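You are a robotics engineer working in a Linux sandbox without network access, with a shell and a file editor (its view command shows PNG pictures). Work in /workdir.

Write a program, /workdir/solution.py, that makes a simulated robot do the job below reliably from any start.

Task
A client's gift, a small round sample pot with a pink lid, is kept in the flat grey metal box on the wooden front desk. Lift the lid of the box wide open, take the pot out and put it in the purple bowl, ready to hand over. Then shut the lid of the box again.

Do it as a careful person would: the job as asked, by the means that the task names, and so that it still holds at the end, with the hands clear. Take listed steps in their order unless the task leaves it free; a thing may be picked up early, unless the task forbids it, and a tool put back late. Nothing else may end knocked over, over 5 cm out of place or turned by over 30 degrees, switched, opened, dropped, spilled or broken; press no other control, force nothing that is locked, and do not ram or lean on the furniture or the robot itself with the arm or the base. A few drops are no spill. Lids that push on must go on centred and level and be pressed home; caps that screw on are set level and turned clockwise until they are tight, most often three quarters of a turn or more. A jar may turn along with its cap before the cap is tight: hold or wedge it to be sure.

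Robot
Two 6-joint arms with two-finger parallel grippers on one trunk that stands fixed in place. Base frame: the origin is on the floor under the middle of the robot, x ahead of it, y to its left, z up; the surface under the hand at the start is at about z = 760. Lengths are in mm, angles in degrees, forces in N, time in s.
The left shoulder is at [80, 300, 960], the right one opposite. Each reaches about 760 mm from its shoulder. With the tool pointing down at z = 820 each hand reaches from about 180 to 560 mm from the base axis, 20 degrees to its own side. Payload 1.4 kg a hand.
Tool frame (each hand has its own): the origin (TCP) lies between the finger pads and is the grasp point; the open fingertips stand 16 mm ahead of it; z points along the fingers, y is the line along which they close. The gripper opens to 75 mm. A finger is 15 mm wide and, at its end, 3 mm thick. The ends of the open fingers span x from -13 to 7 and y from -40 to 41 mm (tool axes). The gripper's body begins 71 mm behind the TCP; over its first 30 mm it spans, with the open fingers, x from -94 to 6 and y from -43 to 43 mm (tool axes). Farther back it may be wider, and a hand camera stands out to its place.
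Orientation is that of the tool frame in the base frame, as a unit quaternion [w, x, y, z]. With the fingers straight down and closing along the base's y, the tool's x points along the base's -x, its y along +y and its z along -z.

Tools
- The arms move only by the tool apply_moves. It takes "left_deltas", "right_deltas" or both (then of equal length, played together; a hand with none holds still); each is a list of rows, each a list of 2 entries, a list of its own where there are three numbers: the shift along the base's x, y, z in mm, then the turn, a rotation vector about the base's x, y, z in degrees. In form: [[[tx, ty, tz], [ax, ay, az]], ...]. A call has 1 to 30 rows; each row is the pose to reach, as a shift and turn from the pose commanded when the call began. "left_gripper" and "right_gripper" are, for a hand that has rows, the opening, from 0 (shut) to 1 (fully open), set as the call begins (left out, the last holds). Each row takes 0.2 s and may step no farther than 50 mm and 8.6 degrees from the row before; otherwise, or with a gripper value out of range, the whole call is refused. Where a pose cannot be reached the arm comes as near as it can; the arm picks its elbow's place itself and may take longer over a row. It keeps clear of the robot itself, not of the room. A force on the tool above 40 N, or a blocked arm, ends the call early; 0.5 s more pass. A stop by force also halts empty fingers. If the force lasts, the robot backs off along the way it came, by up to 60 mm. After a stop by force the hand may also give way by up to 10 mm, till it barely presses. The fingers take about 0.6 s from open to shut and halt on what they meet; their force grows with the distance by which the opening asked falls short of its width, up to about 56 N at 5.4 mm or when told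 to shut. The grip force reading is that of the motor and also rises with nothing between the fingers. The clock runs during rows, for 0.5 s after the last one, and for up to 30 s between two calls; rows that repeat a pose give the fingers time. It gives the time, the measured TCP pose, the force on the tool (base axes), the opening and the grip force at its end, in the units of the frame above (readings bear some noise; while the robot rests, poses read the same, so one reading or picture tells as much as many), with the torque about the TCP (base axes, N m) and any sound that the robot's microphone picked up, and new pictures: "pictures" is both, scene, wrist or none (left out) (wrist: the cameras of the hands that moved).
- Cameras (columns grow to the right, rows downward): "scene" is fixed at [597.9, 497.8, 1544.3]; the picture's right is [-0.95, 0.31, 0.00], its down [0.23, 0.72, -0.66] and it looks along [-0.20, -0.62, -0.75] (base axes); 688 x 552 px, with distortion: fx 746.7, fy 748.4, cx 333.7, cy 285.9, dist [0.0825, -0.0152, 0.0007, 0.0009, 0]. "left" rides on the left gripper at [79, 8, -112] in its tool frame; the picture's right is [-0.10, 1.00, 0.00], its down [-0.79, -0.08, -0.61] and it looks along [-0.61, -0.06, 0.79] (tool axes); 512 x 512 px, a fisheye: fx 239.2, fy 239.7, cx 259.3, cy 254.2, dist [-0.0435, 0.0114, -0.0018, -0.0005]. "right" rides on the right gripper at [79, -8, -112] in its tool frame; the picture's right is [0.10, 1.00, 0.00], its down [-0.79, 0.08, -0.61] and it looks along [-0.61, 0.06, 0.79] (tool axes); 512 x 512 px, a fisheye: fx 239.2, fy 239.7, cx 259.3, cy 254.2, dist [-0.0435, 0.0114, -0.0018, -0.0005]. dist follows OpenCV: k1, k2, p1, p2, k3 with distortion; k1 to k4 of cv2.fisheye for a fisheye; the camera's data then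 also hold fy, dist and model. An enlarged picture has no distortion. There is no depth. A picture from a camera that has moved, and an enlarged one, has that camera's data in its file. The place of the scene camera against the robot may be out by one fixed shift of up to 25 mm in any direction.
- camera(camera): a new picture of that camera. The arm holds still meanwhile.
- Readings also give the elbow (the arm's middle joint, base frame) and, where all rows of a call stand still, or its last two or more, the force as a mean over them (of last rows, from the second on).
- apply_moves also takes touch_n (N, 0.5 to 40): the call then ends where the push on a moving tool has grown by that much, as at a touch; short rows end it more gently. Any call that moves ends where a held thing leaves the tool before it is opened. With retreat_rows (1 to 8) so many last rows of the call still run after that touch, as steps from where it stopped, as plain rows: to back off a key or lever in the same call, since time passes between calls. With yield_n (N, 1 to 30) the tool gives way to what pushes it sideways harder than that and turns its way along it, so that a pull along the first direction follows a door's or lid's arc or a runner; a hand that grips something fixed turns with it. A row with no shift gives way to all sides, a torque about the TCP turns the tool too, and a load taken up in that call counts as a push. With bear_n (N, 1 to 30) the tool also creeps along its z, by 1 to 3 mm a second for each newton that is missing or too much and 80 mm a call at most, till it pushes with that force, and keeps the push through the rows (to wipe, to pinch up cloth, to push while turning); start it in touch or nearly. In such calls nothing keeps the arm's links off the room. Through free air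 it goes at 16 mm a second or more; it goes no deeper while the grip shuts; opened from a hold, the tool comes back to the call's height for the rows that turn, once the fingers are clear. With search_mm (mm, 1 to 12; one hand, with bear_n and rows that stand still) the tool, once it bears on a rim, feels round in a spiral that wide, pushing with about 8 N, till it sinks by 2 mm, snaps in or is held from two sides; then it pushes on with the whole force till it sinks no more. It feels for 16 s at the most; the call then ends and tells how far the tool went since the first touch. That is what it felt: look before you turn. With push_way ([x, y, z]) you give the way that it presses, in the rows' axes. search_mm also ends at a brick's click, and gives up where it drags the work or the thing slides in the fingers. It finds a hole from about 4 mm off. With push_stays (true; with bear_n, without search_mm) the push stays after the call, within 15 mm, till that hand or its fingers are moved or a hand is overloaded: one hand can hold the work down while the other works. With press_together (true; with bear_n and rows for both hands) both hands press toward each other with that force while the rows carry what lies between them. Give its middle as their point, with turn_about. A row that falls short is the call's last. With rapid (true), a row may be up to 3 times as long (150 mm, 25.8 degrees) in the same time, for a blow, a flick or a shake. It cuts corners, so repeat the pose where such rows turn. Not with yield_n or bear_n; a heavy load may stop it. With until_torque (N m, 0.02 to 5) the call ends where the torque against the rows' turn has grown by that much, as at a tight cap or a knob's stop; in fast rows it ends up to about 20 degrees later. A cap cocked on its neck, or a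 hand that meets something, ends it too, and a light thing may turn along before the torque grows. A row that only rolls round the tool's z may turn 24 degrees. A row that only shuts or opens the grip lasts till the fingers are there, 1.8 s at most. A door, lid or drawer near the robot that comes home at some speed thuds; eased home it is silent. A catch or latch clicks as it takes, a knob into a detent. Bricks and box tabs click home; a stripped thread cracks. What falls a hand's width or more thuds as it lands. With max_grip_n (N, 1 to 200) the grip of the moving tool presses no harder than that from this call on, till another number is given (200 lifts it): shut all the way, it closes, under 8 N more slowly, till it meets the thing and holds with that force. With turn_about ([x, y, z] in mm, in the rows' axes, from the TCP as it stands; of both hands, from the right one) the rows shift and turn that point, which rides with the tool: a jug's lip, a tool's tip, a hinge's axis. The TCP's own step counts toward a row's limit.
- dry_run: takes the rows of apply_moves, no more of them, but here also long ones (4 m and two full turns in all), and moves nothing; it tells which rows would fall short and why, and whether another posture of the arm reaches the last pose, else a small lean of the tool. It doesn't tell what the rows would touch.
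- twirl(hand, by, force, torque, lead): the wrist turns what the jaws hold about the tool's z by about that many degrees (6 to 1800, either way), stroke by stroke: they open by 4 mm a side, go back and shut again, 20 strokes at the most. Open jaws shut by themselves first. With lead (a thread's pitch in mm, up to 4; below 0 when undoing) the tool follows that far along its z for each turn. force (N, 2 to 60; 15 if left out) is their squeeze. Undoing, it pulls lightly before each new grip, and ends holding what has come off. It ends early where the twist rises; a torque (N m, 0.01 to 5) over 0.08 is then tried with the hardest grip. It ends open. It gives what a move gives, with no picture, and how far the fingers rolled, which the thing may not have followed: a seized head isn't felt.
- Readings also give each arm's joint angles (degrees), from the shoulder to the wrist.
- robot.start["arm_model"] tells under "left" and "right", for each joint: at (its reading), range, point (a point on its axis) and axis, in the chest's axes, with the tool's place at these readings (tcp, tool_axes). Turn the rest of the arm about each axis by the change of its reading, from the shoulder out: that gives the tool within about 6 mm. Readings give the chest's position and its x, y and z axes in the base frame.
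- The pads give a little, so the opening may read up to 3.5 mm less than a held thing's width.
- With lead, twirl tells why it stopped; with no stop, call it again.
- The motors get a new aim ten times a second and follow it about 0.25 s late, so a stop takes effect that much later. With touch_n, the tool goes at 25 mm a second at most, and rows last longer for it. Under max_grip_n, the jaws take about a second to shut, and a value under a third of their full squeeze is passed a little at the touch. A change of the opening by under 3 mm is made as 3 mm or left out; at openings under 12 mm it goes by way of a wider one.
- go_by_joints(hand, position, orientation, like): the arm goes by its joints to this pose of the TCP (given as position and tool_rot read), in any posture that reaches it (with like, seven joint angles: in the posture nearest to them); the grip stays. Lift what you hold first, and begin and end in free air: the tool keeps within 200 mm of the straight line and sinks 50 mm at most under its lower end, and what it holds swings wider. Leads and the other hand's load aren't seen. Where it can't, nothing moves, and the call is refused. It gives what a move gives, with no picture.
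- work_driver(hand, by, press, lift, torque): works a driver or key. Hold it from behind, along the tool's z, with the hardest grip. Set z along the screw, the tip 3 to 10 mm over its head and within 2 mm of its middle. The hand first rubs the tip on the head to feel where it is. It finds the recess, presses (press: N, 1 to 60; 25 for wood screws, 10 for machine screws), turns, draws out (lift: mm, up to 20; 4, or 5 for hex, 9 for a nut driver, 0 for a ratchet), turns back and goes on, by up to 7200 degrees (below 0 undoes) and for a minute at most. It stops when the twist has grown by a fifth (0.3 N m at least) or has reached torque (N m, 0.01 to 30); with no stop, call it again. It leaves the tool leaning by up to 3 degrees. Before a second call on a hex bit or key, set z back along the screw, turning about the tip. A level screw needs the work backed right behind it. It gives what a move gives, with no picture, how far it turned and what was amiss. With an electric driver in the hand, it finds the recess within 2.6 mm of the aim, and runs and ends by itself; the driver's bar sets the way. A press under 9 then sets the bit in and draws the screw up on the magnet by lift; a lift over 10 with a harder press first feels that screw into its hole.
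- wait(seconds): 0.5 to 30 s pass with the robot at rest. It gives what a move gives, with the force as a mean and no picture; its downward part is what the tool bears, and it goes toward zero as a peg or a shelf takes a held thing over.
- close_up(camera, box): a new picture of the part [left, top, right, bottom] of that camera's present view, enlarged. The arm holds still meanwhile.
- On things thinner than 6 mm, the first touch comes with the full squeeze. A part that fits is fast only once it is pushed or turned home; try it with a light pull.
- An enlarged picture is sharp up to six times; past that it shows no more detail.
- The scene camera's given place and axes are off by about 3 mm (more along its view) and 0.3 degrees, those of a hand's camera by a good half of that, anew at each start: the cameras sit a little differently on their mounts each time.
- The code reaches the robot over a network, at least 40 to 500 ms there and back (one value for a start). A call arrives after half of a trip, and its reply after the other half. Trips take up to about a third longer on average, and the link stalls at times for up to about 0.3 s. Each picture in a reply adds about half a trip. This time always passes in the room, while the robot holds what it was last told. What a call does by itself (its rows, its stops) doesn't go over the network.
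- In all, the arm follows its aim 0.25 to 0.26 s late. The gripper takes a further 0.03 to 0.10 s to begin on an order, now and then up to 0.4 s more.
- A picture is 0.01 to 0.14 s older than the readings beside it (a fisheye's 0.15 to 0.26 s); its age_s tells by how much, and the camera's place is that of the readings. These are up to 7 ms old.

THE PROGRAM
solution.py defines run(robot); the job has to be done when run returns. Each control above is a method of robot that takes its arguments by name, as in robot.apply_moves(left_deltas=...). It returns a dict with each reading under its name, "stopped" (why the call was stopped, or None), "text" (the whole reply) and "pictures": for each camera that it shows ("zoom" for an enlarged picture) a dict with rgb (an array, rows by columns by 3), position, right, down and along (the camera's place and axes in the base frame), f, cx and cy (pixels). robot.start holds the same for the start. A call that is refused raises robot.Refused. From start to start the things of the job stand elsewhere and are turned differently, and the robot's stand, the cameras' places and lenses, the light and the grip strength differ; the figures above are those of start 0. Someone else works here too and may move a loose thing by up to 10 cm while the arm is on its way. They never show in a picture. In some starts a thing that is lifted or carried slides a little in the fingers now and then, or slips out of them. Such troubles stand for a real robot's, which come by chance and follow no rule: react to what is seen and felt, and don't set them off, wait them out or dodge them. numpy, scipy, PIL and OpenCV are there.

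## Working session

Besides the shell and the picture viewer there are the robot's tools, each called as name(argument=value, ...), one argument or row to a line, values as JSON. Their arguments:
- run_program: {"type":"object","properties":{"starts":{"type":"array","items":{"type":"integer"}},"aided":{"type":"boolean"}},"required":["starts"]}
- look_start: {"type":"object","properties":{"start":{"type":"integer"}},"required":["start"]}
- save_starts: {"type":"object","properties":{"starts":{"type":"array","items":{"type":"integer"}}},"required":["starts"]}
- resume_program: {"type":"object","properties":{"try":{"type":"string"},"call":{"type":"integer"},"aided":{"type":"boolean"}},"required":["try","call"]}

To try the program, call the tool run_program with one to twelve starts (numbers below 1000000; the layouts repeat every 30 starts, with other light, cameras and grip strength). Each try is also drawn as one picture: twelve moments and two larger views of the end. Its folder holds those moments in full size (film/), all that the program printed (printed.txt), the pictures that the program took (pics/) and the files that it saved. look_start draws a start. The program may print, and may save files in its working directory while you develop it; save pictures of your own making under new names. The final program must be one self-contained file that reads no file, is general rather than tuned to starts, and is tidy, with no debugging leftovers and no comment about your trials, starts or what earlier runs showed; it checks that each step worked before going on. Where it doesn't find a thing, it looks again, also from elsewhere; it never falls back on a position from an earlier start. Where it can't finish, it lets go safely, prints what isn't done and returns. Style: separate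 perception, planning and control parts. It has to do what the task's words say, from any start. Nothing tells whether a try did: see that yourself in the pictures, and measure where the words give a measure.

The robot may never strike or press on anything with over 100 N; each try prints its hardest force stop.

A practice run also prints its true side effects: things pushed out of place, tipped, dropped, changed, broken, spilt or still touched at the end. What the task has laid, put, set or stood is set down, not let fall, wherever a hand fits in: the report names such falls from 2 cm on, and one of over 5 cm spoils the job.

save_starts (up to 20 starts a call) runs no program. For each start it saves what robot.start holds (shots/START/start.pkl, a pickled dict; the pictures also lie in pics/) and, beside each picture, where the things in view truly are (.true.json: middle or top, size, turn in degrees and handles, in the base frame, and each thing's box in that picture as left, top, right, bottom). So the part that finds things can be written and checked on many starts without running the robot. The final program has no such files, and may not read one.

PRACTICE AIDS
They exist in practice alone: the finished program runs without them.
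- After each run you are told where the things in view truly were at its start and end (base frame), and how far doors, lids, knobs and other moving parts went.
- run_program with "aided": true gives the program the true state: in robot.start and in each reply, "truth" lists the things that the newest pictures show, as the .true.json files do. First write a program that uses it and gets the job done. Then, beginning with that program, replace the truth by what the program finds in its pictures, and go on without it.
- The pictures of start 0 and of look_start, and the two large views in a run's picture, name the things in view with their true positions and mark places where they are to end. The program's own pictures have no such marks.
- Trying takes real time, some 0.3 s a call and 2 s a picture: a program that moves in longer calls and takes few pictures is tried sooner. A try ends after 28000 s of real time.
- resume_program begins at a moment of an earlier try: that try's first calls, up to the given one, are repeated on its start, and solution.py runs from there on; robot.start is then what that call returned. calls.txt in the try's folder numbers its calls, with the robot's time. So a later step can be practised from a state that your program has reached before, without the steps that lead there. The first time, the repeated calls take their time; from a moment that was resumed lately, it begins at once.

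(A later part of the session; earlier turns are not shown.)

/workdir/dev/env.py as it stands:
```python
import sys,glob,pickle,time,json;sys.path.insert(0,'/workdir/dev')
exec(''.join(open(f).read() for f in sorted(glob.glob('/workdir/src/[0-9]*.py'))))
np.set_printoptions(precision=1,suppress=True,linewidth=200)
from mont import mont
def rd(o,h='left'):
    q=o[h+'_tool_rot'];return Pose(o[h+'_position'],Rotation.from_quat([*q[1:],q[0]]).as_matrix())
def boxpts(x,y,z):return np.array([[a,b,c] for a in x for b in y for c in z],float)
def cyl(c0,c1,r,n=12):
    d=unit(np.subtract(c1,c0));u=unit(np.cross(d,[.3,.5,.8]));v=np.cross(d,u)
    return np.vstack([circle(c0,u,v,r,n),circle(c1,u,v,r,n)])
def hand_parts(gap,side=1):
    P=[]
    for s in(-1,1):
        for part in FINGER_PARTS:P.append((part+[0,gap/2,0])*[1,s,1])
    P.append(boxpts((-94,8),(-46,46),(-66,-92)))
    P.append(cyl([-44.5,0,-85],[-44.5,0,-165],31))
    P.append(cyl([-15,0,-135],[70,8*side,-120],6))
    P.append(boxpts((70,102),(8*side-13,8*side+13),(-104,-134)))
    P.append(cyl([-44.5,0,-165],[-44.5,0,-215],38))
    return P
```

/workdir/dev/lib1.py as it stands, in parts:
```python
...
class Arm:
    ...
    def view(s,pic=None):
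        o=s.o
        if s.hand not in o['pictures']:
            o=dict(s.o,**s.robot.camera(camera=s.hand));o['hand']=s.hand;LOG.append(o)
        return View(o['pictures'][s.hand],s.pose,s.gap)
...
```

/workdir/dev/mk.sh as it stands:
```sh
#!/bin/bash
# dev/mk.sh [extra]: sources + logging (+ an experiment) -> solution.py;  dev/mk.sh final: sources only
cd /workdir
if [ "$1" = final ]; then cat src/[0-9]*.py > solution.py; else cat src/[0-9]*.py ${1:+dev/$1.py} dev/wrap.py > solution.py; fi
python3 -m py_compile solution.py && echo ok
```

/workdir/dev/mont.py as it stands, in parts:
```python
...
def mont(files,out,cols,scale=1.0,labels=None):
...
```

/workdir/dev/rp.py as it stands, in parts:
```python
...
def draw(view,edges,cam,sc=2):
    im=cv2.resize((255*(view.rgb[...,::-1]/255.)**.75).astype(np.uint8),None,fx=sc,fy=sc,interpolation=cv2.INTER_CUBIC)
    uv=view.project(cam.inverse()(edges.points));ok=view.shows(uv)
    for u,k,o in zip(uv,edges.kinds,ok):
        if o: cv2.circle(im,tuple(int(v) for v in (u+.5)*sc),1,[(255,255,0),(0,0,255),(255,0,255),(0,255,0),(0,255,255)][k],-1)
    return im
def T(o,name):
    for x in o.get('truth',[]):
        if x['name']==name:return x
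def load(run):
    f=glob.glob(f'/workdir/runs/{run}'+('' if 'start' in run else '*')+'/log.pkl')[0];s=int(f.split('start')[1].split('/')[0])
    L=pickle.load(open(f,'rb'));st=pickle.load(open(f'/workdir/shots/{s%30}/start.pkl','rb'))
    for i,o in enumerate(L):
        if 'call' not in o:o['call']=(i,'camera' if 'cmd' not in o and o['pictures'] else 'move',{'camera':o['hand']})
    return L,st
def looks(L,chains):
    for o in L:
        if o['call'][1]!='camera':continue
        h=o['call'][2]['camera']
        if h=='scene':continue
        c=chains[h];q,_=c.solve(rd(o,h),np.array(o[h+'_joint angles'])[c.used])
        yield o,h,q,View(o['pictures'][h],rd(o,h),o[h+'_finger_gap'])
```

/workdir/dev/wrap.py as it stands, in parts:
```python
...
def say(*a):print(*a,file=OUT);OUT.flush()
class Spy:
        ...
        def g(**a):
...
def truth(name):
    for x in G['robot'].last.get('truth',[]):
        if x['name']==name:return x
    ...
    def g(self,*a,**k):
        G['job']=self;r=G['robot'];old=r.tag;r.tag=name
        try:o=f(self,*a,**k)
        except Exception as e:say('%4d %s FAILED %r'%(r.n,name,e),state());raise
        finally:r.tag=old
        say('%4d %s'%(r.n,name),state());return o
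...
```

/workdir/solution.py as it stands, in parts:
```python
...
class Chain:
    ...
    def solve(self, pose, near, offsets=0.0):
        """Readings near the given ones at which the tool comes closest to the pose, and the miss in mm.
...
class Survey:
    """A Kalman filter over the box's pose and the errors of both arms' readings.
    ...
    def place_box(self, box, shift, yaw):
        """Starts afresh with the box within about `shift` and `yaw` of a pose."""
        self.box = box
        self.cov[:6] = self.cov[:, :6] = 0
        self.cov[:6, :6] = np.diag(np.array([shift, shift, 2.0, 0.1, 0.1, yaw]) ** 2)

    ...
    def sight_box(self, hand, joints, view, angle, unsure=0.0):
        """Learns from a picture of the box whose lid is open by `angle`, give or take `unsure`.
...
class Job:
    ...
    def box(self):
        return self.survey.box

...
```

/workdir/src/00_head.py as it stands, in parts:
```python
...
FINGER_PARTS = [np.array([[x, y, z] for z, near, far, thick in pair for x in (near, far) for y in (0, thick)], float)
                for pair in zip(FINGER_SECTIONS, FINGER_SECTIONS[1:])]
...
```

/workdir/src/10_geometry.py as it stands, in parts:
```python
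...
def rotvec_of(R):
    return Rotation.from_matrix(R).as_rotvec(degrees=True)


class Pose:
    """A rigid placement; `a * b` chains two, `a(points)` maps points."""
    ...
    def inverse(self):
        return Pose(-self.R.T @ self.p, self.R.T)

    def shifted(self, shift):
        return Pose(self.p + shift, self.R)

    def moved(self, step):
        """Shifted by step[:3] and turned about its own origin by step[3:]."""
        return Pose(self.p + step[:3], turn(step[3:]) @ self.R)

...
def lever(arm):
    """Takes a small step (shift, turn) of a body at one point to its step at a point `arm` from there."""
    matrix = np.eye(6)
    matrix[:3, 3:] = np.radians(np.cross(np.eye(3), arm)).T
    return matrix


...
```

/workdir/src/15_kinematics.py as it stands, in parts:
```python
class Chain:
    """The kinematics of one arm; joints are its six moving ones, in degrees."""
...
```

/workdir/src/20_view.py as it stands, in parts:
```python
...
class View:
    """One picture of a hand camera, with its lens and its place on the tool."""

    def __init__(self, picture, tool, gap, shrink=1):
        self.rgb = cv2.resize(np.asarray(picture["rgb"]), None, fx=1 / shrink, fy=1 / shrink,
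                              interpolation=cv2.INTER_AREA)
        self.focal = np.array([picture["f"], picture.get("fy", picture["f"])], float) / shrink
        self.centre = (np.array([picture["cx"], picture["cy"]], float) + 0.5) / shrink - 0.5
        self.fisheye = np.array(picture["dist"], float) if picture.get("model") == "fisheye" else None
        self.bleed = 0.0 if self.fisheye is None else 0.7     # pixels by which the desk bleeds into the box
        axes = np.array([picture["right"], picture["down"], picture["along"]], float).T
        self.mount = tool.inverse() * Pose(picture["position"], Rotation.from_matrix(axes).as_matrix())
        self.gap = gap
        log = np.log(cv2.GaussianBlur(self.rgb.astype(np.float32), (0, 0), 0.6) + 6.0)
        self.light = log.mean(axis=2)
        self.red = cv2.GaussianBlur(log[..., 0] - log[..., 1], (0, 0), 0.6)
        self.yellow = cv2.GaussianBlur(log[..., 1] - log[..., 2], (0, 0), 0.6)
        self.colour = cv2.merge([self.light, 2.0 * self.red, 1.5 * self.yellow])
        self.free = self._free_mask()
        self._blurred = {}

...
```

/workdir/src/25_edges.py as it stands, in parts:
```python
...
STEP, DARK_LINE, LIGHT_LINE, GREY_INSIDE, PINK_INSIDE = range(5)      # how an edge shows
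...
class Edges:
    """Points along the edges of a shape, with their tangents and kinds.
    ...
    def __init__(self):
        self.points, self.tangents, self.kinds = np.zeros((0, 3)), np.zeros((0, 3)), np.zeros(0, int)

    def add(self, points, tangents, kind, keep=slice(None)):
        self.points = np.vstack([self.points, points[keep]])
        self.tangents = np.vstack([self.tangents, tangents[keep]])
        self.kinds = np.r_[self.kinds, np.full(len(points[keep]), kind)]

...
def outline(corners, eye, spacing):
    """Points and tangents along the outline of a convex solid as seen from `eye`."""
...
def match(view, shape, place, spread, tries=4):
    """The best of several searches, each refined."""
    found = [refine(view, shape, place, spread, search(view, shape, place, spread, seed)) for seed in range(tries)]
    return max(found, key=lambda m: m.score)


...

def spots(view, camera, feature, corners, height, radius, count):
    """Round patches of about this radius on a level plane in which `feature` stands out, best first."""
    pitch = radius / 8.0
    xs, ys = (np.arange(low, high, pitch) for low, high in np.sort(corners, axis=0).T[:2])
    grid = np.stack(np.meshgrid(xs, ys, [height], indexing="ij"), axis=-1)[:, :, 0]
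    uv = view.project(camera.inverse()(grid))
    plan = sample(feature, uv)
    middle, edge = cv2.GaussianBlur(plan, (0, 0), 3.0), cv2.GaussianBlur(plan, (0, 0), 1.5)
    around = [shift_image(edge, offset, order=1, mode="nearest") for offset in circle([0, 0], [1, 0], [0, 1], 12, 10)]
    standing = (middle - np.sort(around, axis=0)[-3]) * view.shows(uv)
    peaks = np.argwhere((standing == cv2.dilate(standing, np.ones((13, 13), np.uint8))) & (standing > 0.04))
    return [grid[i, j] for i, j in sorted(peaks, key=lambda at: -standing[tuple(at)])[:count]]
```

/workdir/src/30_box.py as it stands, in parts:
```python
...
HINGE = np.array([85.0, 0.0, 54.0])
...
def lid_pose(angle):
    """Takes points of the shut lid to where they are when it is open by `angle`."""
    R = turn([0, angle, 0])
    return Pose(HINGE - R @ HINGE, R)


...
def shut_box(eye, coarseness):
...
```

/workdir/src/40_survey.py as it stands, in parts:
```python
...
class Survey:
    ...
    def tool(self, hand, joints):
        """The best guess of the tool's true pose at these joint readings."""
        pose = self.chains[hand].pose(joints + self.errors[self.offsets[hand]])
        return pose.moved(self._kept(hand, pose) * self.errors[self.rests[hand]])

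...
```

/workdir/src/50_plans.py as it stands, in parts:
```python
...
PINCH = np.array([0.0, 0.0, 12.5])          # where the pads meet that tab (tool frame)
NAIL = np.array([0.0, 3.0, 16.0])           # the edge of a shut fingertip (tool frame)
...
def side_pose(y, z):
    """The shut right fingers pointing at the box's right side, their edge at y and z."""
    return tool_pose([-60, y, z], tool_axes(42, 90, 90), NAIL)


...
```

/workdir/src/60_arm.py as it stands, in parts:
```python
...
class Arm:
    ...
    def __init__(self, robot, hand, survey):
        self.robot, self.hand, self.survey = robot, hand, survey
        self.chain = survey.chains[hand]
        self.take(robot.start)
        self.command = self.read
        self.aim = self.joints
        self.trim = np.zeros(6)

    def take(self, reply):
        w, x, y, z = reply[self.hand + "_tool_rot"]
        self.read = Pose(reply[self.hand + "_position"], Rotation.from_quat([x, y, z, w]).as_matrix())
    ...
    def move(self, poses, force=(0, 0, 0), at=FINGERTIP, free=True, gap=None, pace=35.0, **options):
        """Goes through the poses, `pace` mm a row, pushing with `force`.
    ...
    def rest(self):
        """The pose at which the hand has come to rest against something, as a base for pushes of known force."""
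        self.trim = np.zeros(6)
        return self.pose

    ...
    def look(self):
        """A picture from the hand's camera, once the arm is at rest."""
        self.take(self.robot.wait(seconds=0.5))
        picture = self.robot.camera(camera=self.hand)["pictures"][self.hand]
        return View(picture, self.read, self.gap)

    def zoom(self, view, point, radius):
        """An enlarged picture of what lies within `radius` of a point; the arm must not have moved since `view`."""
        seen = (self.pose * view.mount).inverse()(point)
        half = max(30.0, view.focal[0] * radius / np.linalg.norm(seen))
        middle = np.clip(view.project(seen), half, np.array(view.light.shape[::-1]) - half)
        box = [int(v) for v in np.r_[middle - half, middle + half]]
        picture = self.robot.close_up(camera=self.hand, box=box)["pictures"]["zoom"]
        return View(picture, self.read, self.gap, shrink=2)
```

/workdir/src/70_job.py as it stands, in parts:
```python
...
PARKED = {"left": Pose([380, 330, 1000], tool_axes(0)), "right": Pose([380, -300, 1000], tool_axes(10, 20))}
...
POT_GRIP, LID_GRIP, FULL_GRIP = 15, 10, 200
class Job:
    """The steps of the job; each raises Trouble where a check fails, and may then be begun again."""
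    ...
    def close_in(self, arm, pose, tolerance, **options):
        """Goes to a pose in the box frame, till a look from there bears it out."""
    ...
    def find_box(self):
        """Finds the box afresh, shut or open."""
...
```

View /workdir/dev/m1.png

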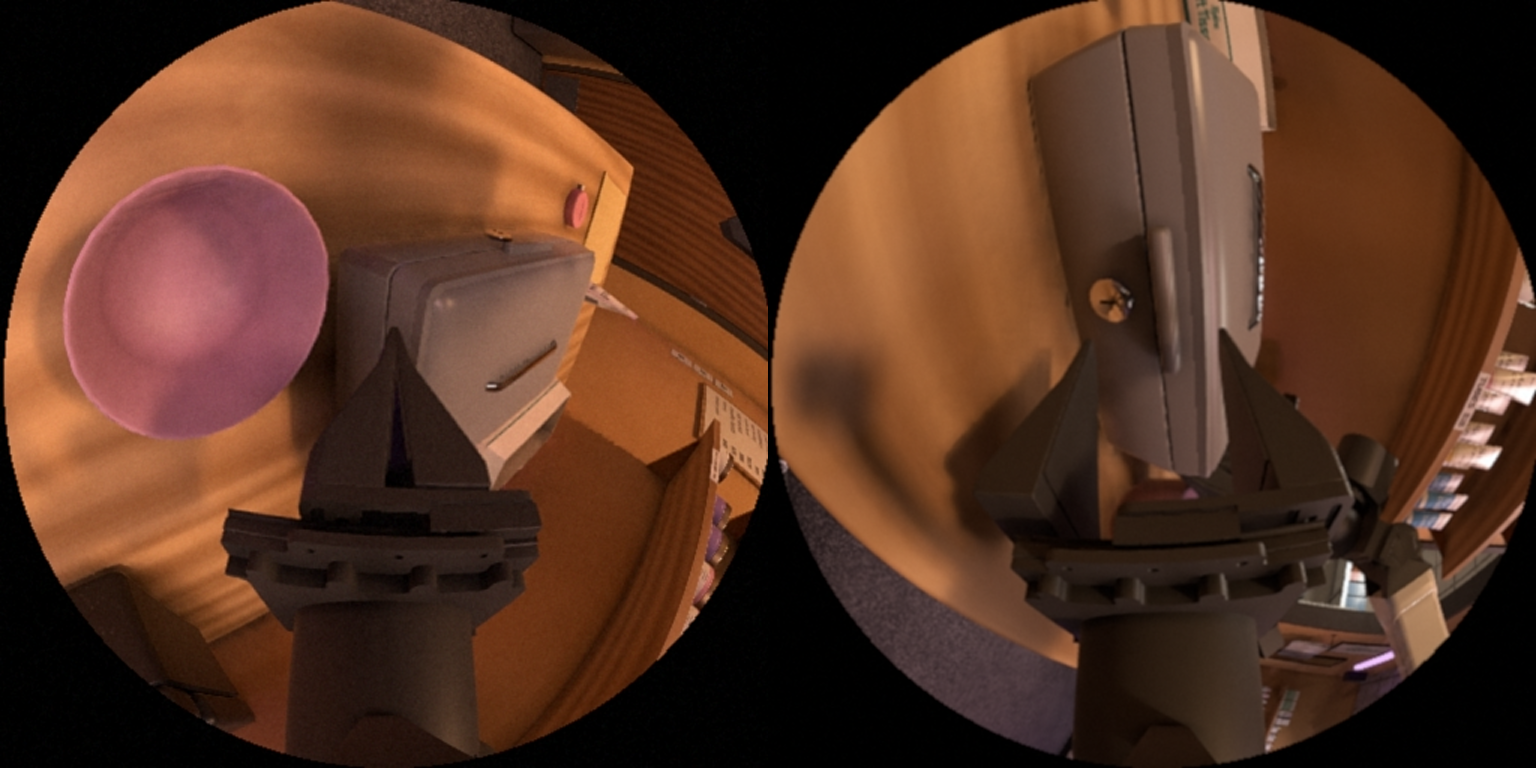

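```bash
cd /workdir && cat > dev/q.py <<'E'
from rp import *
def finger_shape(gap):
    def shape(eye,coarseness):
        e=Edges()
        for side in(-1,1):
            p,t=outline((FINGER_PARTS[0]+[0,gap/2,0])*[1,side,1],eye,1.0*coarseness);e.add(p,t,STEP,p[:,2]>-6)
        return e
    return shape
ims=[];R={'left':[],'right':[]}
for s in range(20):
    st=pickle.load(open(f'/workdir/shots/{s}/start.pkl','rb'))
    for h in R:
        v=View(st['pictures'][h],rd(st,h),75.);v.free[:]=1
        C=np.diag(np.array([3,3,3,.1,.1,.1])**2);m=match(v,finger_shape(st[h+'_finger_gap']),v.mount.moved,C,2)
        R[h].append(np.r_[v.mount.p,v.mount.R.T@m.step[:3],m.share*10,(v.mount.p+m.step[:3])])
        if s<3:c=v.mount.moved(m.step);ims.append(draw(v,finger_shape(75)(c.p,1),c,4)[780:1280,600:1500])
for h in R:a=np.array(R[h]);print(h);print(a[:8]);print(a.mean(0),a.std(0))
mont(ims[:4],'/workdir/dev/m1.png',2,.8)
E
python3 dev/q.py
```

```text
left
[[  79.9    7.8 -112.4   -0.1   -1.8    2.1   10.    80.     7.7 -109.6]
 [  79.4    7.4 -112.5    1.    -1.     2.5    9.7   78.5    8.4 -109.9]
 [  79.5    8.5 -112.6   -2.3   -0.8    0.6    9.8   80.     6.2 -111.7]
 [  79.1    6.9 -112.7    0.5    1.3    1.9    9.9   76.9    7.2 -112. ]
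 [  78.2    7.2 -112.5    0.5   -2.6    0.3   10.    80.     7.8 -110.7]
 [  78.3    7.3 -112.5    1.2   -1.5    1.1   10.    78.7    8.5 -110.6]
 [  78.4    8.1 -112.5    0.6   -2.7    0.1    9.7   80.4    9.  -110.7]
 [  80.     7.9 -112.2    1.7    0.8    0.3   10.    79.     9.5 -112.5]]
[  79.     8.  -112.5    0.1   -0.9    1.1    9.9   79.     8.1 -111. ] [0.7 0.6 0.2 1.2 1.4 1.8 0.2 1.6 0.9 1.4]
right
[[  78.6   -7.8 -112.7    0.3   -1.5   -2.1   10.    81.1   -7.8 -113.5]
 [  79.6   -7.4 -112.3   -1.7    2.     0.5   10.    77.6   -8.9 -113.1]
 [  79.    -8.2 -112.6    3.3   -0.4    1.3    9.9   78.9   -4.9 -111.3]
 [  78.5   -7.5 -112.8   -1.7    0.3   -1.5   10.    79.    -9.2 -114.2]
 [  78.8   -7.4 -112.8    1.9   -1.2    1.3   10.    79.1   -5.5 -111. ]
 [  78.8   -7.4 -112.7    2.     0.9   -0.9   10.    78.9   -5.3 -114. ]
 [  79.4   -7.5 -112.4    0.5    2.    -0.5   10.    78.1   -6.9 -114. ]
 [  79.    -8.1 -112.8    0.9   -1.1    1.1   10.    79.3   -7.2 -111.2]]
[  79.1   -7.8 -112.7    0.4    0.1    1.2   10.    78.3   -7.3 -111.8] [0.3 0.3 0.2 1.4 1.  1.9 0.  1.3 1.4 1.6]
```

View /workdir/dev/m1.png

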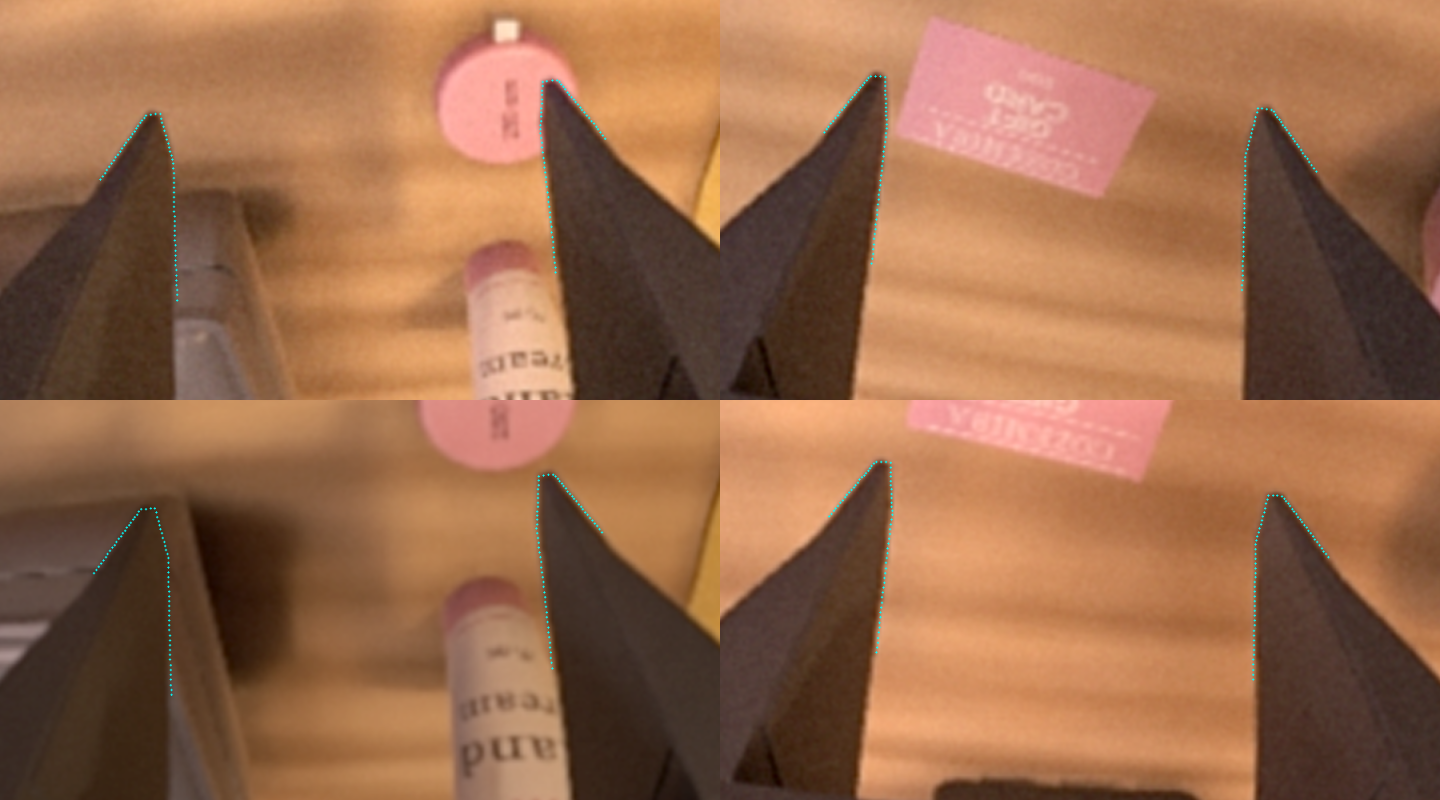

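```bash
cd /workdir && cat > dev/q.py <<'E'
from rp import *
ims=[]
for run,n in(('021',19),('018',15)):
    L,st=load(run);ch={h:Chain(st,h) for h in('left','right')}
    for o,h,q,v in looks(L,ch):
        if o['call'][0]!=n:continue
        B=Pose(np.array(T(o,'cash box lid')['pivot'])-HINGE);g=B.inverse()*rd(o,h)*v.mount
        m=match(v,shut_box,g.moved,np.diag(np.array([10,10,10,3,3,3])**2),8);c=g.moved(m.step);tool=c*v.mount.inverse()
        print(run,tool(NAIL),m.share,m.score,rotvec_of(tool.R@side_pose(0,0).R.T),'sd',np.sqrt(np.diag(lever(tool.p-c.p)@m.cov@lever(tool.p-c.p).T)))
        ims.append(draw(v,shut_box(c.p,1),c,4)[520:1420,800:1700])
mont(ims,'/workdir/dev/m1.png',2,.9)
E
python3 dev/q.py
```

```text
021 [ -57.4 -137.5   73.3] 0.7653846153846153 0.41818547 [-0.   1.   0.1] sd [0.6 0.6 0.8 0.2 0.3 0.2]
018 [ -60.  -131.4   61.7] 0.7664233576642335 0.42735702 [ 0.3 -0.2 -0.2] sd [0.6 0.7 0.7 0.2 0.3 0.2]
```

View /workdir/dev/m1.png

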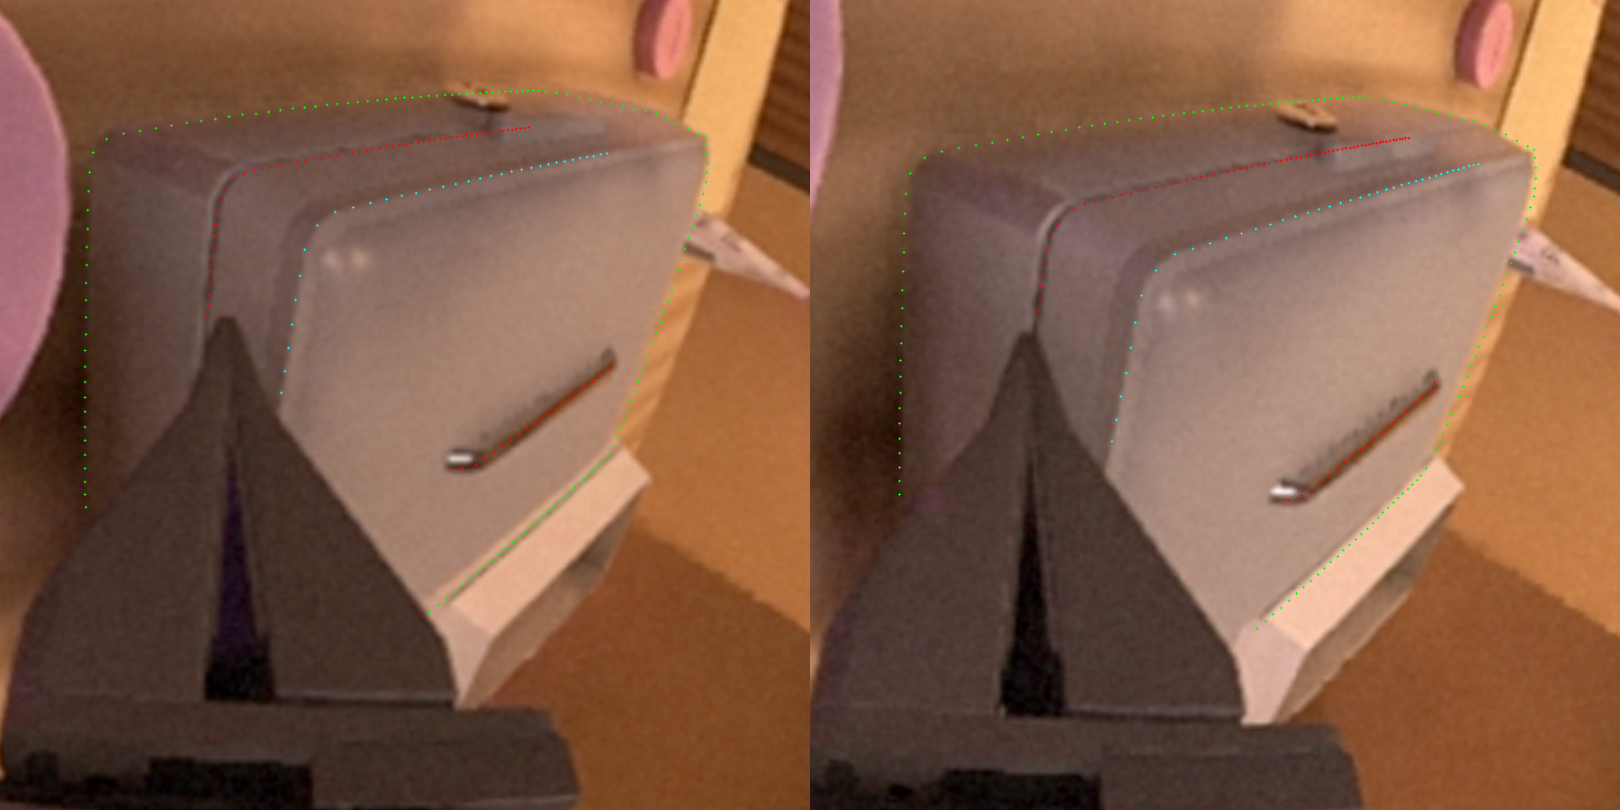

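```bash
cd /workdir && grep -n -A14 "^def hold" runs/018_start0/solution.py; grep -A1 hold runs/019_start2/printed.txt;  grep -A1 "hold" runs/016_start*/printed.txt runs/017*/printed.txt | cut -c1-150; cat > dev/q.py <<'E'
from rp import *
for run in('016_start0','016_start3','017','018','019','021'):
    L,st=load(run);S=Survey({h:Chain(st,h) for h in('left','right')});c=S.chains['right'];last=None
    S.place_box(Pose(np.array(T(L[0],'cash box lid')['pivot'])-HINGE),2,.5);k=0;out=[]
    for o in L[:60]:
        q,_=c.solve(rd(o,'right'),np.array(o['right_joint angles'])[c.used])
        if o['call'][1]=='camera' and o['call'][2]['camera']=='right':
            v=View(o['pictures']['right'],rd(o,'right'),0);S.sight_box('right',q,v,0);k+=1
        if k>=2 and o['call'][1]=='apply_moves':
            P=(S.box.inverse()*S.tool('right',q))(NAIL)
            if last is None or np.linalg.norm(P-last)>.3:out.append('%s F%s'%(P[1:],np.array(o['right_wrist_force'])[1:]));last=P
    print(run,' '.join(out[:12]))
E
python3 dev/q.py
```

```text
598:def hold(Rr,S):
599-    R=tool_axes(42,90,90);tip=np.array([0,3,16])
600-    def at(y,z):return S.box*tool_pose([-60,y,z],R,tip)
601-    Rr.move([Pose([400,-280,980],tool_axes(10,20)),at(-165,150)],gap=0)
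602-    Rr.settle(at(-150,100),3,2);locate(Rr,S)
603-    Rr.settle(at(-137,72),2,3);locate(Rr,S)
604-    Rr.settle(at(-126,65),1,5)
605-    out=[]
606-    for D in (0,4,9,14,20):
607-        Rr.move([at(-124.5,58)]*2,force=[0,3+.1*D,-D],at=tip,pace=8,free=False)
608-        P=(S.box.inverse()*Rr.pose)(tip);out.append(P[1:])
609-        if P[2]<40:break
610-    print('   hold',np.array(out).T)
611-    return at
612-def pinch_tab(L,S,y,pitch):
   hold [[-121.5 -123.1 -123.9 -124.1 -133. ]
 [  65.4   56.5   55.1   54.2   29.6]]
runs/016_start0/printed.txt:   hold [[-126.  -126.2 -126.4 -126.5 -126.9 -127.2 -127.7 -128.1]
runs/016_start0/printed.txt- [  58.6   57.9   57.4   56.7   55.6   54.2   53.4   52. ]] [ 2.8 -4.5 19.2]
--
runs/016_start3/printed.txt:   hold [[-127.4 -127.4 -127.4 -127.6 -127.8 -128.1 -128.2 -128.5]
runs/016_start3/printed.txt- [  63.2   57.8   57.3   57.    56.4   55.3   54.8   53.4]] [-3.4 -9.2 20.6]
--
runs/017_start0/printed.txt:   hold [[-126.4 -126.7 -127.5 -127.8 -128.1]
runs/017_start0/printed.txt- [  62.8   56.4   54.7   53.1   51.2]]
016_start0 
016_start3 
017 [-120.3   58.4] F[-3.2  0.7] [-120.    55.7] F[-7.3  0.5] [-120.3   49.2] F[-5.7  4.4] [-121.1   47.6] F[-5.1  9.2] [-121.4   46. ] F[-5.9 13.3] [-121.7   44.1] F[-7.2 20.2] [-121.4   44.1] F[-8.1 19. ] [-121.1   44.1] F[-6.2 19.6] [-121.5   49.6] F[-1.9 -0.2] [-123.2   60.5] F[ 1.9 -2.1] [-104.9   64. ] F[-5.4  1.2] [-106.9   61.5] F[-3.5 -0.8]
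018 [-119.8   58.5] F[-2.4  1. ] [-119.1   57.5] F[-5.2  2. ] [-120.1   49.3] F[-6.1  4.5] [-120.9   47.6] F[-6.5  8.5] [-121.1   46. ] F[-5.3 14.5] [-121.7   44.3] F[-6.5 20.2] [-121.4   44.3] F[-6.3 19.9] [-120.9   44.2] F[-5.8 19.7] [-120.6   56.1] F[-1.5  0.2] [-123.5   57.8] F[ 1.4 -2.3] [-105.3   64.7] F[-4.8  1.3] [-100.8   55. ] F[-2.8  3.2]
019 [-120.3   57.4] F[-2.5  0.9] [-120.4   57.6] F[-0.9 -0.9] [-115.6   58.6] F[-3.3  2.5] [-117.2   49.7] F[-2.6  3.1] [-118.    48.3] F[-2.7  8.3] [-118.2   47.3] F[-4.2 14.1] [-127.1   22.9] F[-0.1  6.3] [-136.9   -2.6] F[-1.9  5.9] [-107.4   65.1] F[-1.8  2. ] [-97.1  52.8] F[-2.2  1. ] [-96.3  55.1] F[-2.6 -5.6] [-98.3  53.6] F[-1.1 -2.8]
021 [-137.3   74.9] F[-0.9  2.1] [-137.9   71.1] F[-4.   0.6] [-136.    72.1] F[0.  0.5] [-124.6   66.7] F[-0.4  0.5] [-125.7   66.4] F[-0.6  1.2] [-125.7   64.9] F[0.1 0.2] [-119.4   60.8] F[-3.4  1. ] [-122.3   44.8] F[0.  1.5] [-122.1   44.4] F[-1.6  1.2] [-122.    44.3] F[-0.8  0.3] [-121.6   44.3] F[-0.3  1.6] [-121.6   44. ] F[-0.6  1.5]
```

```bash
cd /workdir && cat > dev/e16.py <<'E'


def run(robot):
    job=Job(robot);job.find_box();arm=job.right
    arm.move([PARKED["right"], job.box * side_pose(-165, 150)], gap=0, max_grip_n=FULL_GRIP)
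    job.close_in(arm, side_pose(-150, 100), 3)
    job.close_in(arm, side_pose(-137, 68), 1.5)
    def rep(tag):
        v=arm.look();g=job.box.inverse()*arm.pose*v.mount
        m=match(v,shut_box,g.moved,np.diag(np.array([5,5,5,1,1,1])**2));P=g.moved(m.step)*v.mount.inverse()
        say(tag,'read',(job.box.inverse()*arm.pose)(NAIL),'seen',P(NAIL),'%.2f'%m.share,'F',arm.reply['right_wrist_force'],truth('cash box lid')['pivot'])
    for y in(-132,-128,-124,-120,-116,-112):
        arm.move([job.box*side_pose(y,62)]*2,pace=8);rep(y)
    seat=arm.rest()
    for down in(2,4,6,10,14):
        arm.move([seat]*2,force=[0,3.5+.2*down,-down],at=NAIL,pace=8,free=False);rep('D%d'%down)
    robot.close_up(camera='right',box=[200,170,310,280])
E
dev/mk.sh e16
```

```text
ok
```

run_program(
  starts=[1],
  aided=true,
)

```text
start 1: the program ran to its end; ended at 66 s after 53 calls; force stops 0; side effects: cash box is still touched; picture: runs/022_start1/film.png
truly, at the start (base frame, mm): cash box lid middle [528.0, 121.0, 836.0], turned to -0.0 degrees (shut 0.0, open 105.0); mask bowl middle [447.0, -90.0, 788.0], turned 142.0 degrees; gift card middle [420.0, -310.0, 760.0], turned -100.0 degrees; body tape measure middle [416.0, 350.0, 768.0], turned -180.0 degrees; tube of hand cream middle [520.0, 350.0, 825.0], turned -100.0 degrees; cash box middle [530.0, 121.0, 786.0], turned -90.0 degrees; receipt printer feed button middle [649.0, -325.0, 891.0], slid to -0.0 (shut 0.0, open 2.0); card reader middle [534.0, 88.0, 804.0], turned 180.0 degrees; dust cloth middle [462.0, 548.0, 763.0], its own corners [[372.0, 660.0, 763.0], [349.0, 464.0, 764.0], [546.0, 440.0, 764.0], [569.0, 636.0, 764.0]], 100% lying open; receipt printer middle [720.0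, -280.0, 824.0], turned -90.0 degrees; front desk left top drawer middle [490.0, 490.0, 621.0], slid to 0.0 (shut 0.0, open 343.0); aroma diffuser power switch middle [625.0, -546.0, 786.0], turned to -7.0 degrees (shut -7.0, open 7.0); receipt printer paper lid middle [745.0, -280.0, 879.0], turned to -0.0 degrees (shut 0.0, open 95.0); aroma diffuser lid middle [703.0, -520.0, 879.0], turned to -0.0 degrees (shut 0.0, open 100.0); aroma diffuser middle [696.0, -520.0, 815.0], turned -90.0 degrees; tissue box middle [770.0, 320.0, 796.0], turned -88.0 degrees
truly, at the end (base frame, mm): cash box lid middle [528.0, 121.0, 836.0], turned to -0.0 degrees (shut 0.0, open 105.0); mask bowl middle [447.0, -90.0, 788.0], turned 142.0 degrees; cash box middle [530.0, 121.0, 786.0], turned -90.0 degrees; body tape measure middle [416.0, 350.0, 768.0], turned -180.0 degrees; tube of hand cream middle [520.0, 350.0, 825.0], turned -100.0 degrees; gift card middle [420.0, -310.0, 760.0], turned -100.0 degrees; receipt printer middle [720.0, -280.0, 824.0], turned -90.0 degrees; receipt printer paper lid middle [745.0, -280.0, 879.0], turned to -0.0 degrees (shut 0.0, open 95.0); dust cloth middle [462.0, 548.0, 763.0], its own corners [[372.0, 660.0, 763.0], [349.0, 464.0, 764.0], [546.0, 440.0, 764.0], [569.0, 636.0, 764.0]], 100% lying open; jar of sugar scrub middle [747.0, 186.0, 1185.0], turned -78.0 degrees
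truly, parts that move: cash box lid turns from 0 (shut) to 105 (open) degrees: -0 at the start, -0 to -0 on the way, -0 at the end; receipt printer feed button slides from 0 (shut) to 2 (open) mm: -0 at the start, -0 to -0 on the way, -0 at the end; front desk left top drawer slides from 0 (shut) to 343 (open) mm: 0 at the start, 0 to 0 on the way, 0 at the end; aroma diffuser power switch turns from -7 (shut) to 7 (open) degrees: -7 at the start, -7 to -7 on the way, -7 at the end; receipt printer paper lid turns from 0 (shut) to 95 (open) degrees: -0 at the start, -0 to -0 on the way, -0 at the end; aroma diffuser lid turns from 0 (shut) to 100 (open) degrees: -0 at the start, -0 to -0 on the way, -0 at the end; front desk right top drawer slides from 0 (shut) to 343 (open) mm: 0 at the start, 0 to 0 on the way, 0 at the end
```

```bash
cd /workdir && cat runs/022_start1/dev.txt | cut -c1-200; sed -n '/^BOX_DEPTH/,/^LID = /p' runs/018_start0/solution.py | grep -v "^ \|^$"
```

```text
   7   look [-4.9  1.2 -3.3 -0.6 -1.2  0. ] maha 0.8 share 0.80
   7 find_box t=13 lid -0.0 piv [616.0, 121.0, 814.0] off [-0.6 -8.6  0.3] bowl [447.0, -90.0, 788.0] gaps 75.1 75.1
  12   look [-3.3 -8.4 -5.8  0.9 -0.9 -0.8] maha 1.2 share 0.71
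  15   look [ 0.  -0.3 -1.1  0.1 -0.2 -0.4] maha 1.2 share 0.76
  19   look [ 1.4  0.5 -0.6 -0.   0.2 -0.3] maha 1.0 share 0.70
-132 read [ -60.1 -132.2   64.4] seen [ -59.2 -131.6   64. ] 0.77 F [-4.8, -1.9, 0.8] [616.0, 121.0, 814.0]
-128 read [ -59.8 -127.2   64.1] seen [ -59.  -126.1   63.5] 0.77 F [-4.6, -0.9, 0.8] [616.0, 121.0, 814.0]
-124 read [ -60.5 -123.5   63.1] seen [ -59.4 -123.1   62. ] 0.80 F [-5.2, -1.7, 0.5] [616.0, 121.0, 814.0]
-120 read [ -58.7 -119.9   63.7] seen [ -58.1 -120.6   63.3] 0.74 F [-0.1, -0.8, 1.1] [616.0, 121.0, 814.0]
-116 read [ -58.7 -119.9   62.9] seen [ -57.8 -120.9   62.5] 0.76 F [-2.1, -2.9, 0.7] [616.0, 121.0, 814.0]
-112 read [ -56.6 -119.4   62.2] seen [ -55.3 -120.6   61.5] 0.77 F [-2.7, -3.5, 0.6] [616.0, 121.0, 814.0]
D2 read [ -57.4 -119.4   61.2] seen [ -56.3 -120.8   60.5] 0.76 F [-1.1, -3.5, 1.1] [616.0, 121.0, 814.0]
D4 read [ -58.8 -120.5   55.9] seen [ -56.7 -121.6   55.1] 0.77 F [-0.1, -3.3, 1.6] [616.0, 121.0, 814.0]
D6 read [ -61.1 -120.8   49.6] seen [ -58.6 -121.9   49.6] 0.78 F [1.2, -2.5, 3.9] [616.0, 121.0, 814.0]
D10 read [ -61.8 -121.1   48.5] seen [ -58.9 -122.2   49.6] 0.77 F [-2.6, -4.4, 6.3] [616.0, 121.0, 814.0]
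D14 read [ -61.3 -121.5   47.2] seen [ -58.4 -121.8   49.1] 0.75 F [1.4, -3.4, 10.6] [616.0, 121.0, 814.0]
BOX_DEPTH, BOX_WIDTH, BOX_CORNER = 83.0, 125.0, 7.0      # half sizes at the seam; corner radius
SEAM_Z = 53.5
HINGE = np.array([84.5, 0.0, 54.0])
LOCK, LOCK_RADIUS = np.array([-86.5, 0.0, 33.0]), 10.5
BODY_RINGS = ((0.5, 5.6), (SEAM_Z, 0.0))                   # height, inset
LID_RINGS = ((SEAM_Z, 0.0), (70.3, 1.8), (76.4, 2.2), (80.0, 7.0), (82.0, 13.0))
HANDLE = np.array([[0, -54, 83.5], [0, -46, 88.5], [0, 46, 88.5], [0, 54, 83.5]], float)
STEP, DARK_LINE, OUTLINE = range(3)                        # how an edge shows
def ring(height, inset):
def lid_pose(angle):
def outline(corners, eye, spacing):
def hidden_by(corners, eye, points):
class Edges:
def edge_response(view, uv, normals, kinds, scale):
def edge_pixels(view, edges, cameras):
def search_camera(view, guess, spread, angle=None):
def refine_camera(view, camera, guess, spread, angle=None):
# ----------------------------------------------------------------------------
# Perception: where the box and the hands truly are
# ----------------------------------------------------------------------------
class Survey:
# ----------------------------------------------------------------------------
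# Control: one arm
# ----------------------------------------------------------------------------
class Arm:
import pickle
np.set_printoptions(precision=1,suppress=True,linewidth=200)
LOG=[]
class Spy:
def truth(o,name):
def lidinfo(robot,A,tag):
def locate(arm,survey,angle=None):
TAB=np.array([-87.5,0,60.5]);PIN=np.array([0,0,12.5])
def hold(Rr,S):
def pinch_tab(L,S,y,pitch):
def setup(robot):
def save():pickle.dump(LOG,open('log.pkl','wb'))
def blob(phi):
def deep(theta,pitch,y,s=22,n=None):
def run(robot):
```

```bash
cd /workdir && cat > dev/q.py <<'E'
from rp import *
for run in('013_start2','013_start3','013_start5','013_start6','016_start3','017','018','019','021'):
    L,st=load(run);S=Survey({h:Chain(st,h) for h in('left','right')});c=S.chains['left'];last=None
    S.place_box(Pose(np.array(T(L[0],'cash box lid')['pivot'])-HINGE),2,.5);out=[];pg=75
    for o in L[:50]:
        q,_=c.solve(rd(o,'left'),np.array(o['left_joint angles'])[c.used]);t=T(o,'cash box lid')
        if o['call'][1]=='camera' and o['call'][2]['camera']=='left' and t['now']<1 and o['left_finger_gap']>15:
            v=View(o['pictures']['left'],rd(o,'left'),o['left_finger_gap']);S.sight_box('left',q,v,0)
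        P=(S.box.inverse()*S.tool('left',q))(PINCH);g=o['left_finger_gap']
        if o['call'][1]=='apply_moves' and (15<g<25 or pg>15>g):out.append('%s g%.1f Fx%.0f'%(P[[0,2]],g,o['left_wrist_force'][0]))
        if t['now']>15:out.append('lid%.0f %s'%(t['now'],lid_pose(t['now']).inverse()(P)[[0,2]]));break
        pg=g
    print(run,' '.join(out[-5:]))
E
python3 dev/q.py
```

```text
013_start2 
013_start3 
013_start5 
013_start6 
016_start3 
017 [-87.9  59.4] g19.0 Fx-3 [-85.9  57.2] g19.0 Fx-4 [-85.8  56.7] g18.8 Fx-5 [-84.4  58.7] g9.6 Fx-5 lid20 [-85.1  59.8]
018 [-87.9  60.1] g19.0 Fx-0 [-84.9  59.2] g19.0 Fx-4 [-85.7  55.9] g19.0 Fx-4 [-84.   58.8] g9.6 Fx-2 lid16 [-84.9  59.2]
019 [-88.4  59. ] g18.9 Fx-2 [-87.2  56. ] g18.9 Fx-3 [-87.2  55.8] g18.9 Fx-4 [-86.1  57.9] g9.6 Fx-3 lid19 [-86.   58.8]
021 [-95.9  60. ] g19.1 Fx-3 [-91.9  60.8] g19.1 Fx-2 [-86.3  64. ] g19.1 Fx-2 [-86.4  59.8] g19.1 Fx-2 [-86.4  59.7] g9.0 Fx-1
```

```bash
cd /workdir && python3 - <<'E'
p='src/20_view.py';s=open(p).read()
s=s.replace("def __init__(self, picture, tool, gap, shrink=1):","def __init__(self, picture, tool, gap, mount_error=0.0, shrink=1):")
s=s.replace('''        self.mount = tool.inverse() * Pose(picture["position"], Rotation.from_matrix(axes).as_matrix())
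''','''        camera = Pose(picture["position"], Rotation.from_matrix(axes).as_matrix())
        self.mount = (tool.inverse() * camera).shifted(mount_error)
''')
open(p,'w').write(s)
p='src/25_edges.py';s=open(p).read()
s=s.replace('''def spots(''','''def mount_error(view):
    """How far the camera sits off its given place on the tool, from where it sees the open fingertips."""
    def fingertips(eye, coarseness):
        edges = Edges()
        for side in (-1, 1):
            points, tangents = outline((FINGER_PARTS[0] + [0, view.gap / 2, 0]) * [1, side, 1], eye, coarseness)
            edges.add(points, tangents, STEP, points[:, 2] > -6)
        return edges

    view.free[:] = 1
    found = match(view, fingertips, view.mount.moved, np.diag(np.array([2, 2, 2, 0.1, 0.1, 0.1]) ** 2), tries=2)
    return found.step[:3] if found.share > 0.8 and np.linalg.norm(found.step[:3]) < 7 else np.zeros(3)


def spots(''')
open(p,'w').write(s)
p='src/60_arm.py';s=open(p).read()
s=s.replace('''        self.trim = np.zeros(6)

    def take''','''        self.trim = np.zeros(6)
        self.mount_error = mount_error(View(robot.start["pictures"][hand], self.read, self.gap))

    def take''')
s=s.replace("return View(picture, self.read, self.gap)","return View(picture, self.read, self.gap, self.mount_error)").replace("self.gap, shrink=2)","self.gap, self.mount_error, shrink=2)")
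open(p,'w').write(s)
p='dev/rp.py';s=open(p).read()
s=s.replace("    return L,st\n","    for h in('left','right'):ME[h]=mount_error(View(st['pictures'][h],rd(st,h),st[h+'_finger_gap']))\n    return L,st\n").replace("def load(run)","ME={}\ndef load(run)").replace("o[h+'_finger_gap'])\n","o[h+'_finger_gap'],ME[h])\n")
open(p,'w').write(s)
E
cat > dev/q.py <<'E'
from rp import *
for run in('017','018','019','021','022'):
    L,st=load(run);S=Survey({h:Chain(st,h) for h in('left','right')});out=[];pg=75;k=0
    S.place_box(Pose(np.array(T(L[0],'cash box lid')['pivot'])-HINGE),2,.5)
    for o in L[:53]:
        q={h:c.solve(rd(o,h),np.array(o[h+'_joint angles'])[c.used])[0] for h,c in S.chains.items()};t=T(o,'cash box lid')
        if o['call'][1]=='camera' and t['now']<1:
            h=o['call'][2]['camera'];S.sight_box(h,q[h],View(o['pictures'][h],rd(o,h),o[h+'_finger_gap'],ME[h]),0)
        P=(S.box.inverse()*S.tool('left',q['left']))(PINCH);g=o['left_finger_gap']
        if pg>15>g:out.append('PINCH %s g%.1f'%(P[[0,2]],g))
        if 3<o['right_wrist_force'][2]<10 and o['call'][1]=='apply_moves' and o['right_finger_gap']<1 and k<2:
            N=(S.box.inverse()*S.tool('right',q['right']))(NAIL)
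            if N[2]<60:k+=1;out.append('NAIL %s D%.0f'%(N[1:],o['right_wrist_force'][2]))
        if t['now']>15:break
        pg=g
    print(run,ME,' '.join(out))
E
python3 dev/q.py
```

```text
017 {'left': array([ 0.2, -0.1,  2.6]), 'right': array([ 2.4,  0.1, -0.7])} NAIL [-119.8   48.8] D4 NAIL [-120.6   47.2] D9 PINCH [-86.6  59.9] g9.6
018 {'left': array([ 0.2, -0.1,  2.6]), 'right': array([ 2.4,  0.1, -0.7])} NAIL [-119.7   48.8] D4 NAIL [-120.5   47.1] D8 PINCH [-86.2  59.9] g9.6
019 {'left': array([ 0.5, -2.2,  0.9]), 'right': array([-0.1,  3.3,  1.2])} NAIL [-120.2   48.2] D3 NAIL [-121.    46.8] D8 PINCH [-86.   60.3] g9.6
021 {'left': array([-0.8,  0.9,  2.3]), 'right': array([-2. , -1.5, -0.7])} PINCH [-88.9  59.8] g9.0 NAIL [-118.3   34.3] D3 NAIL [-118.2   26.9] D4
022 {'left': array([-0.8,  0.9,  2.3]), 'right': array([-2. , -1.5, -0.7])} NAIL [-120.5   48.4] D7
```

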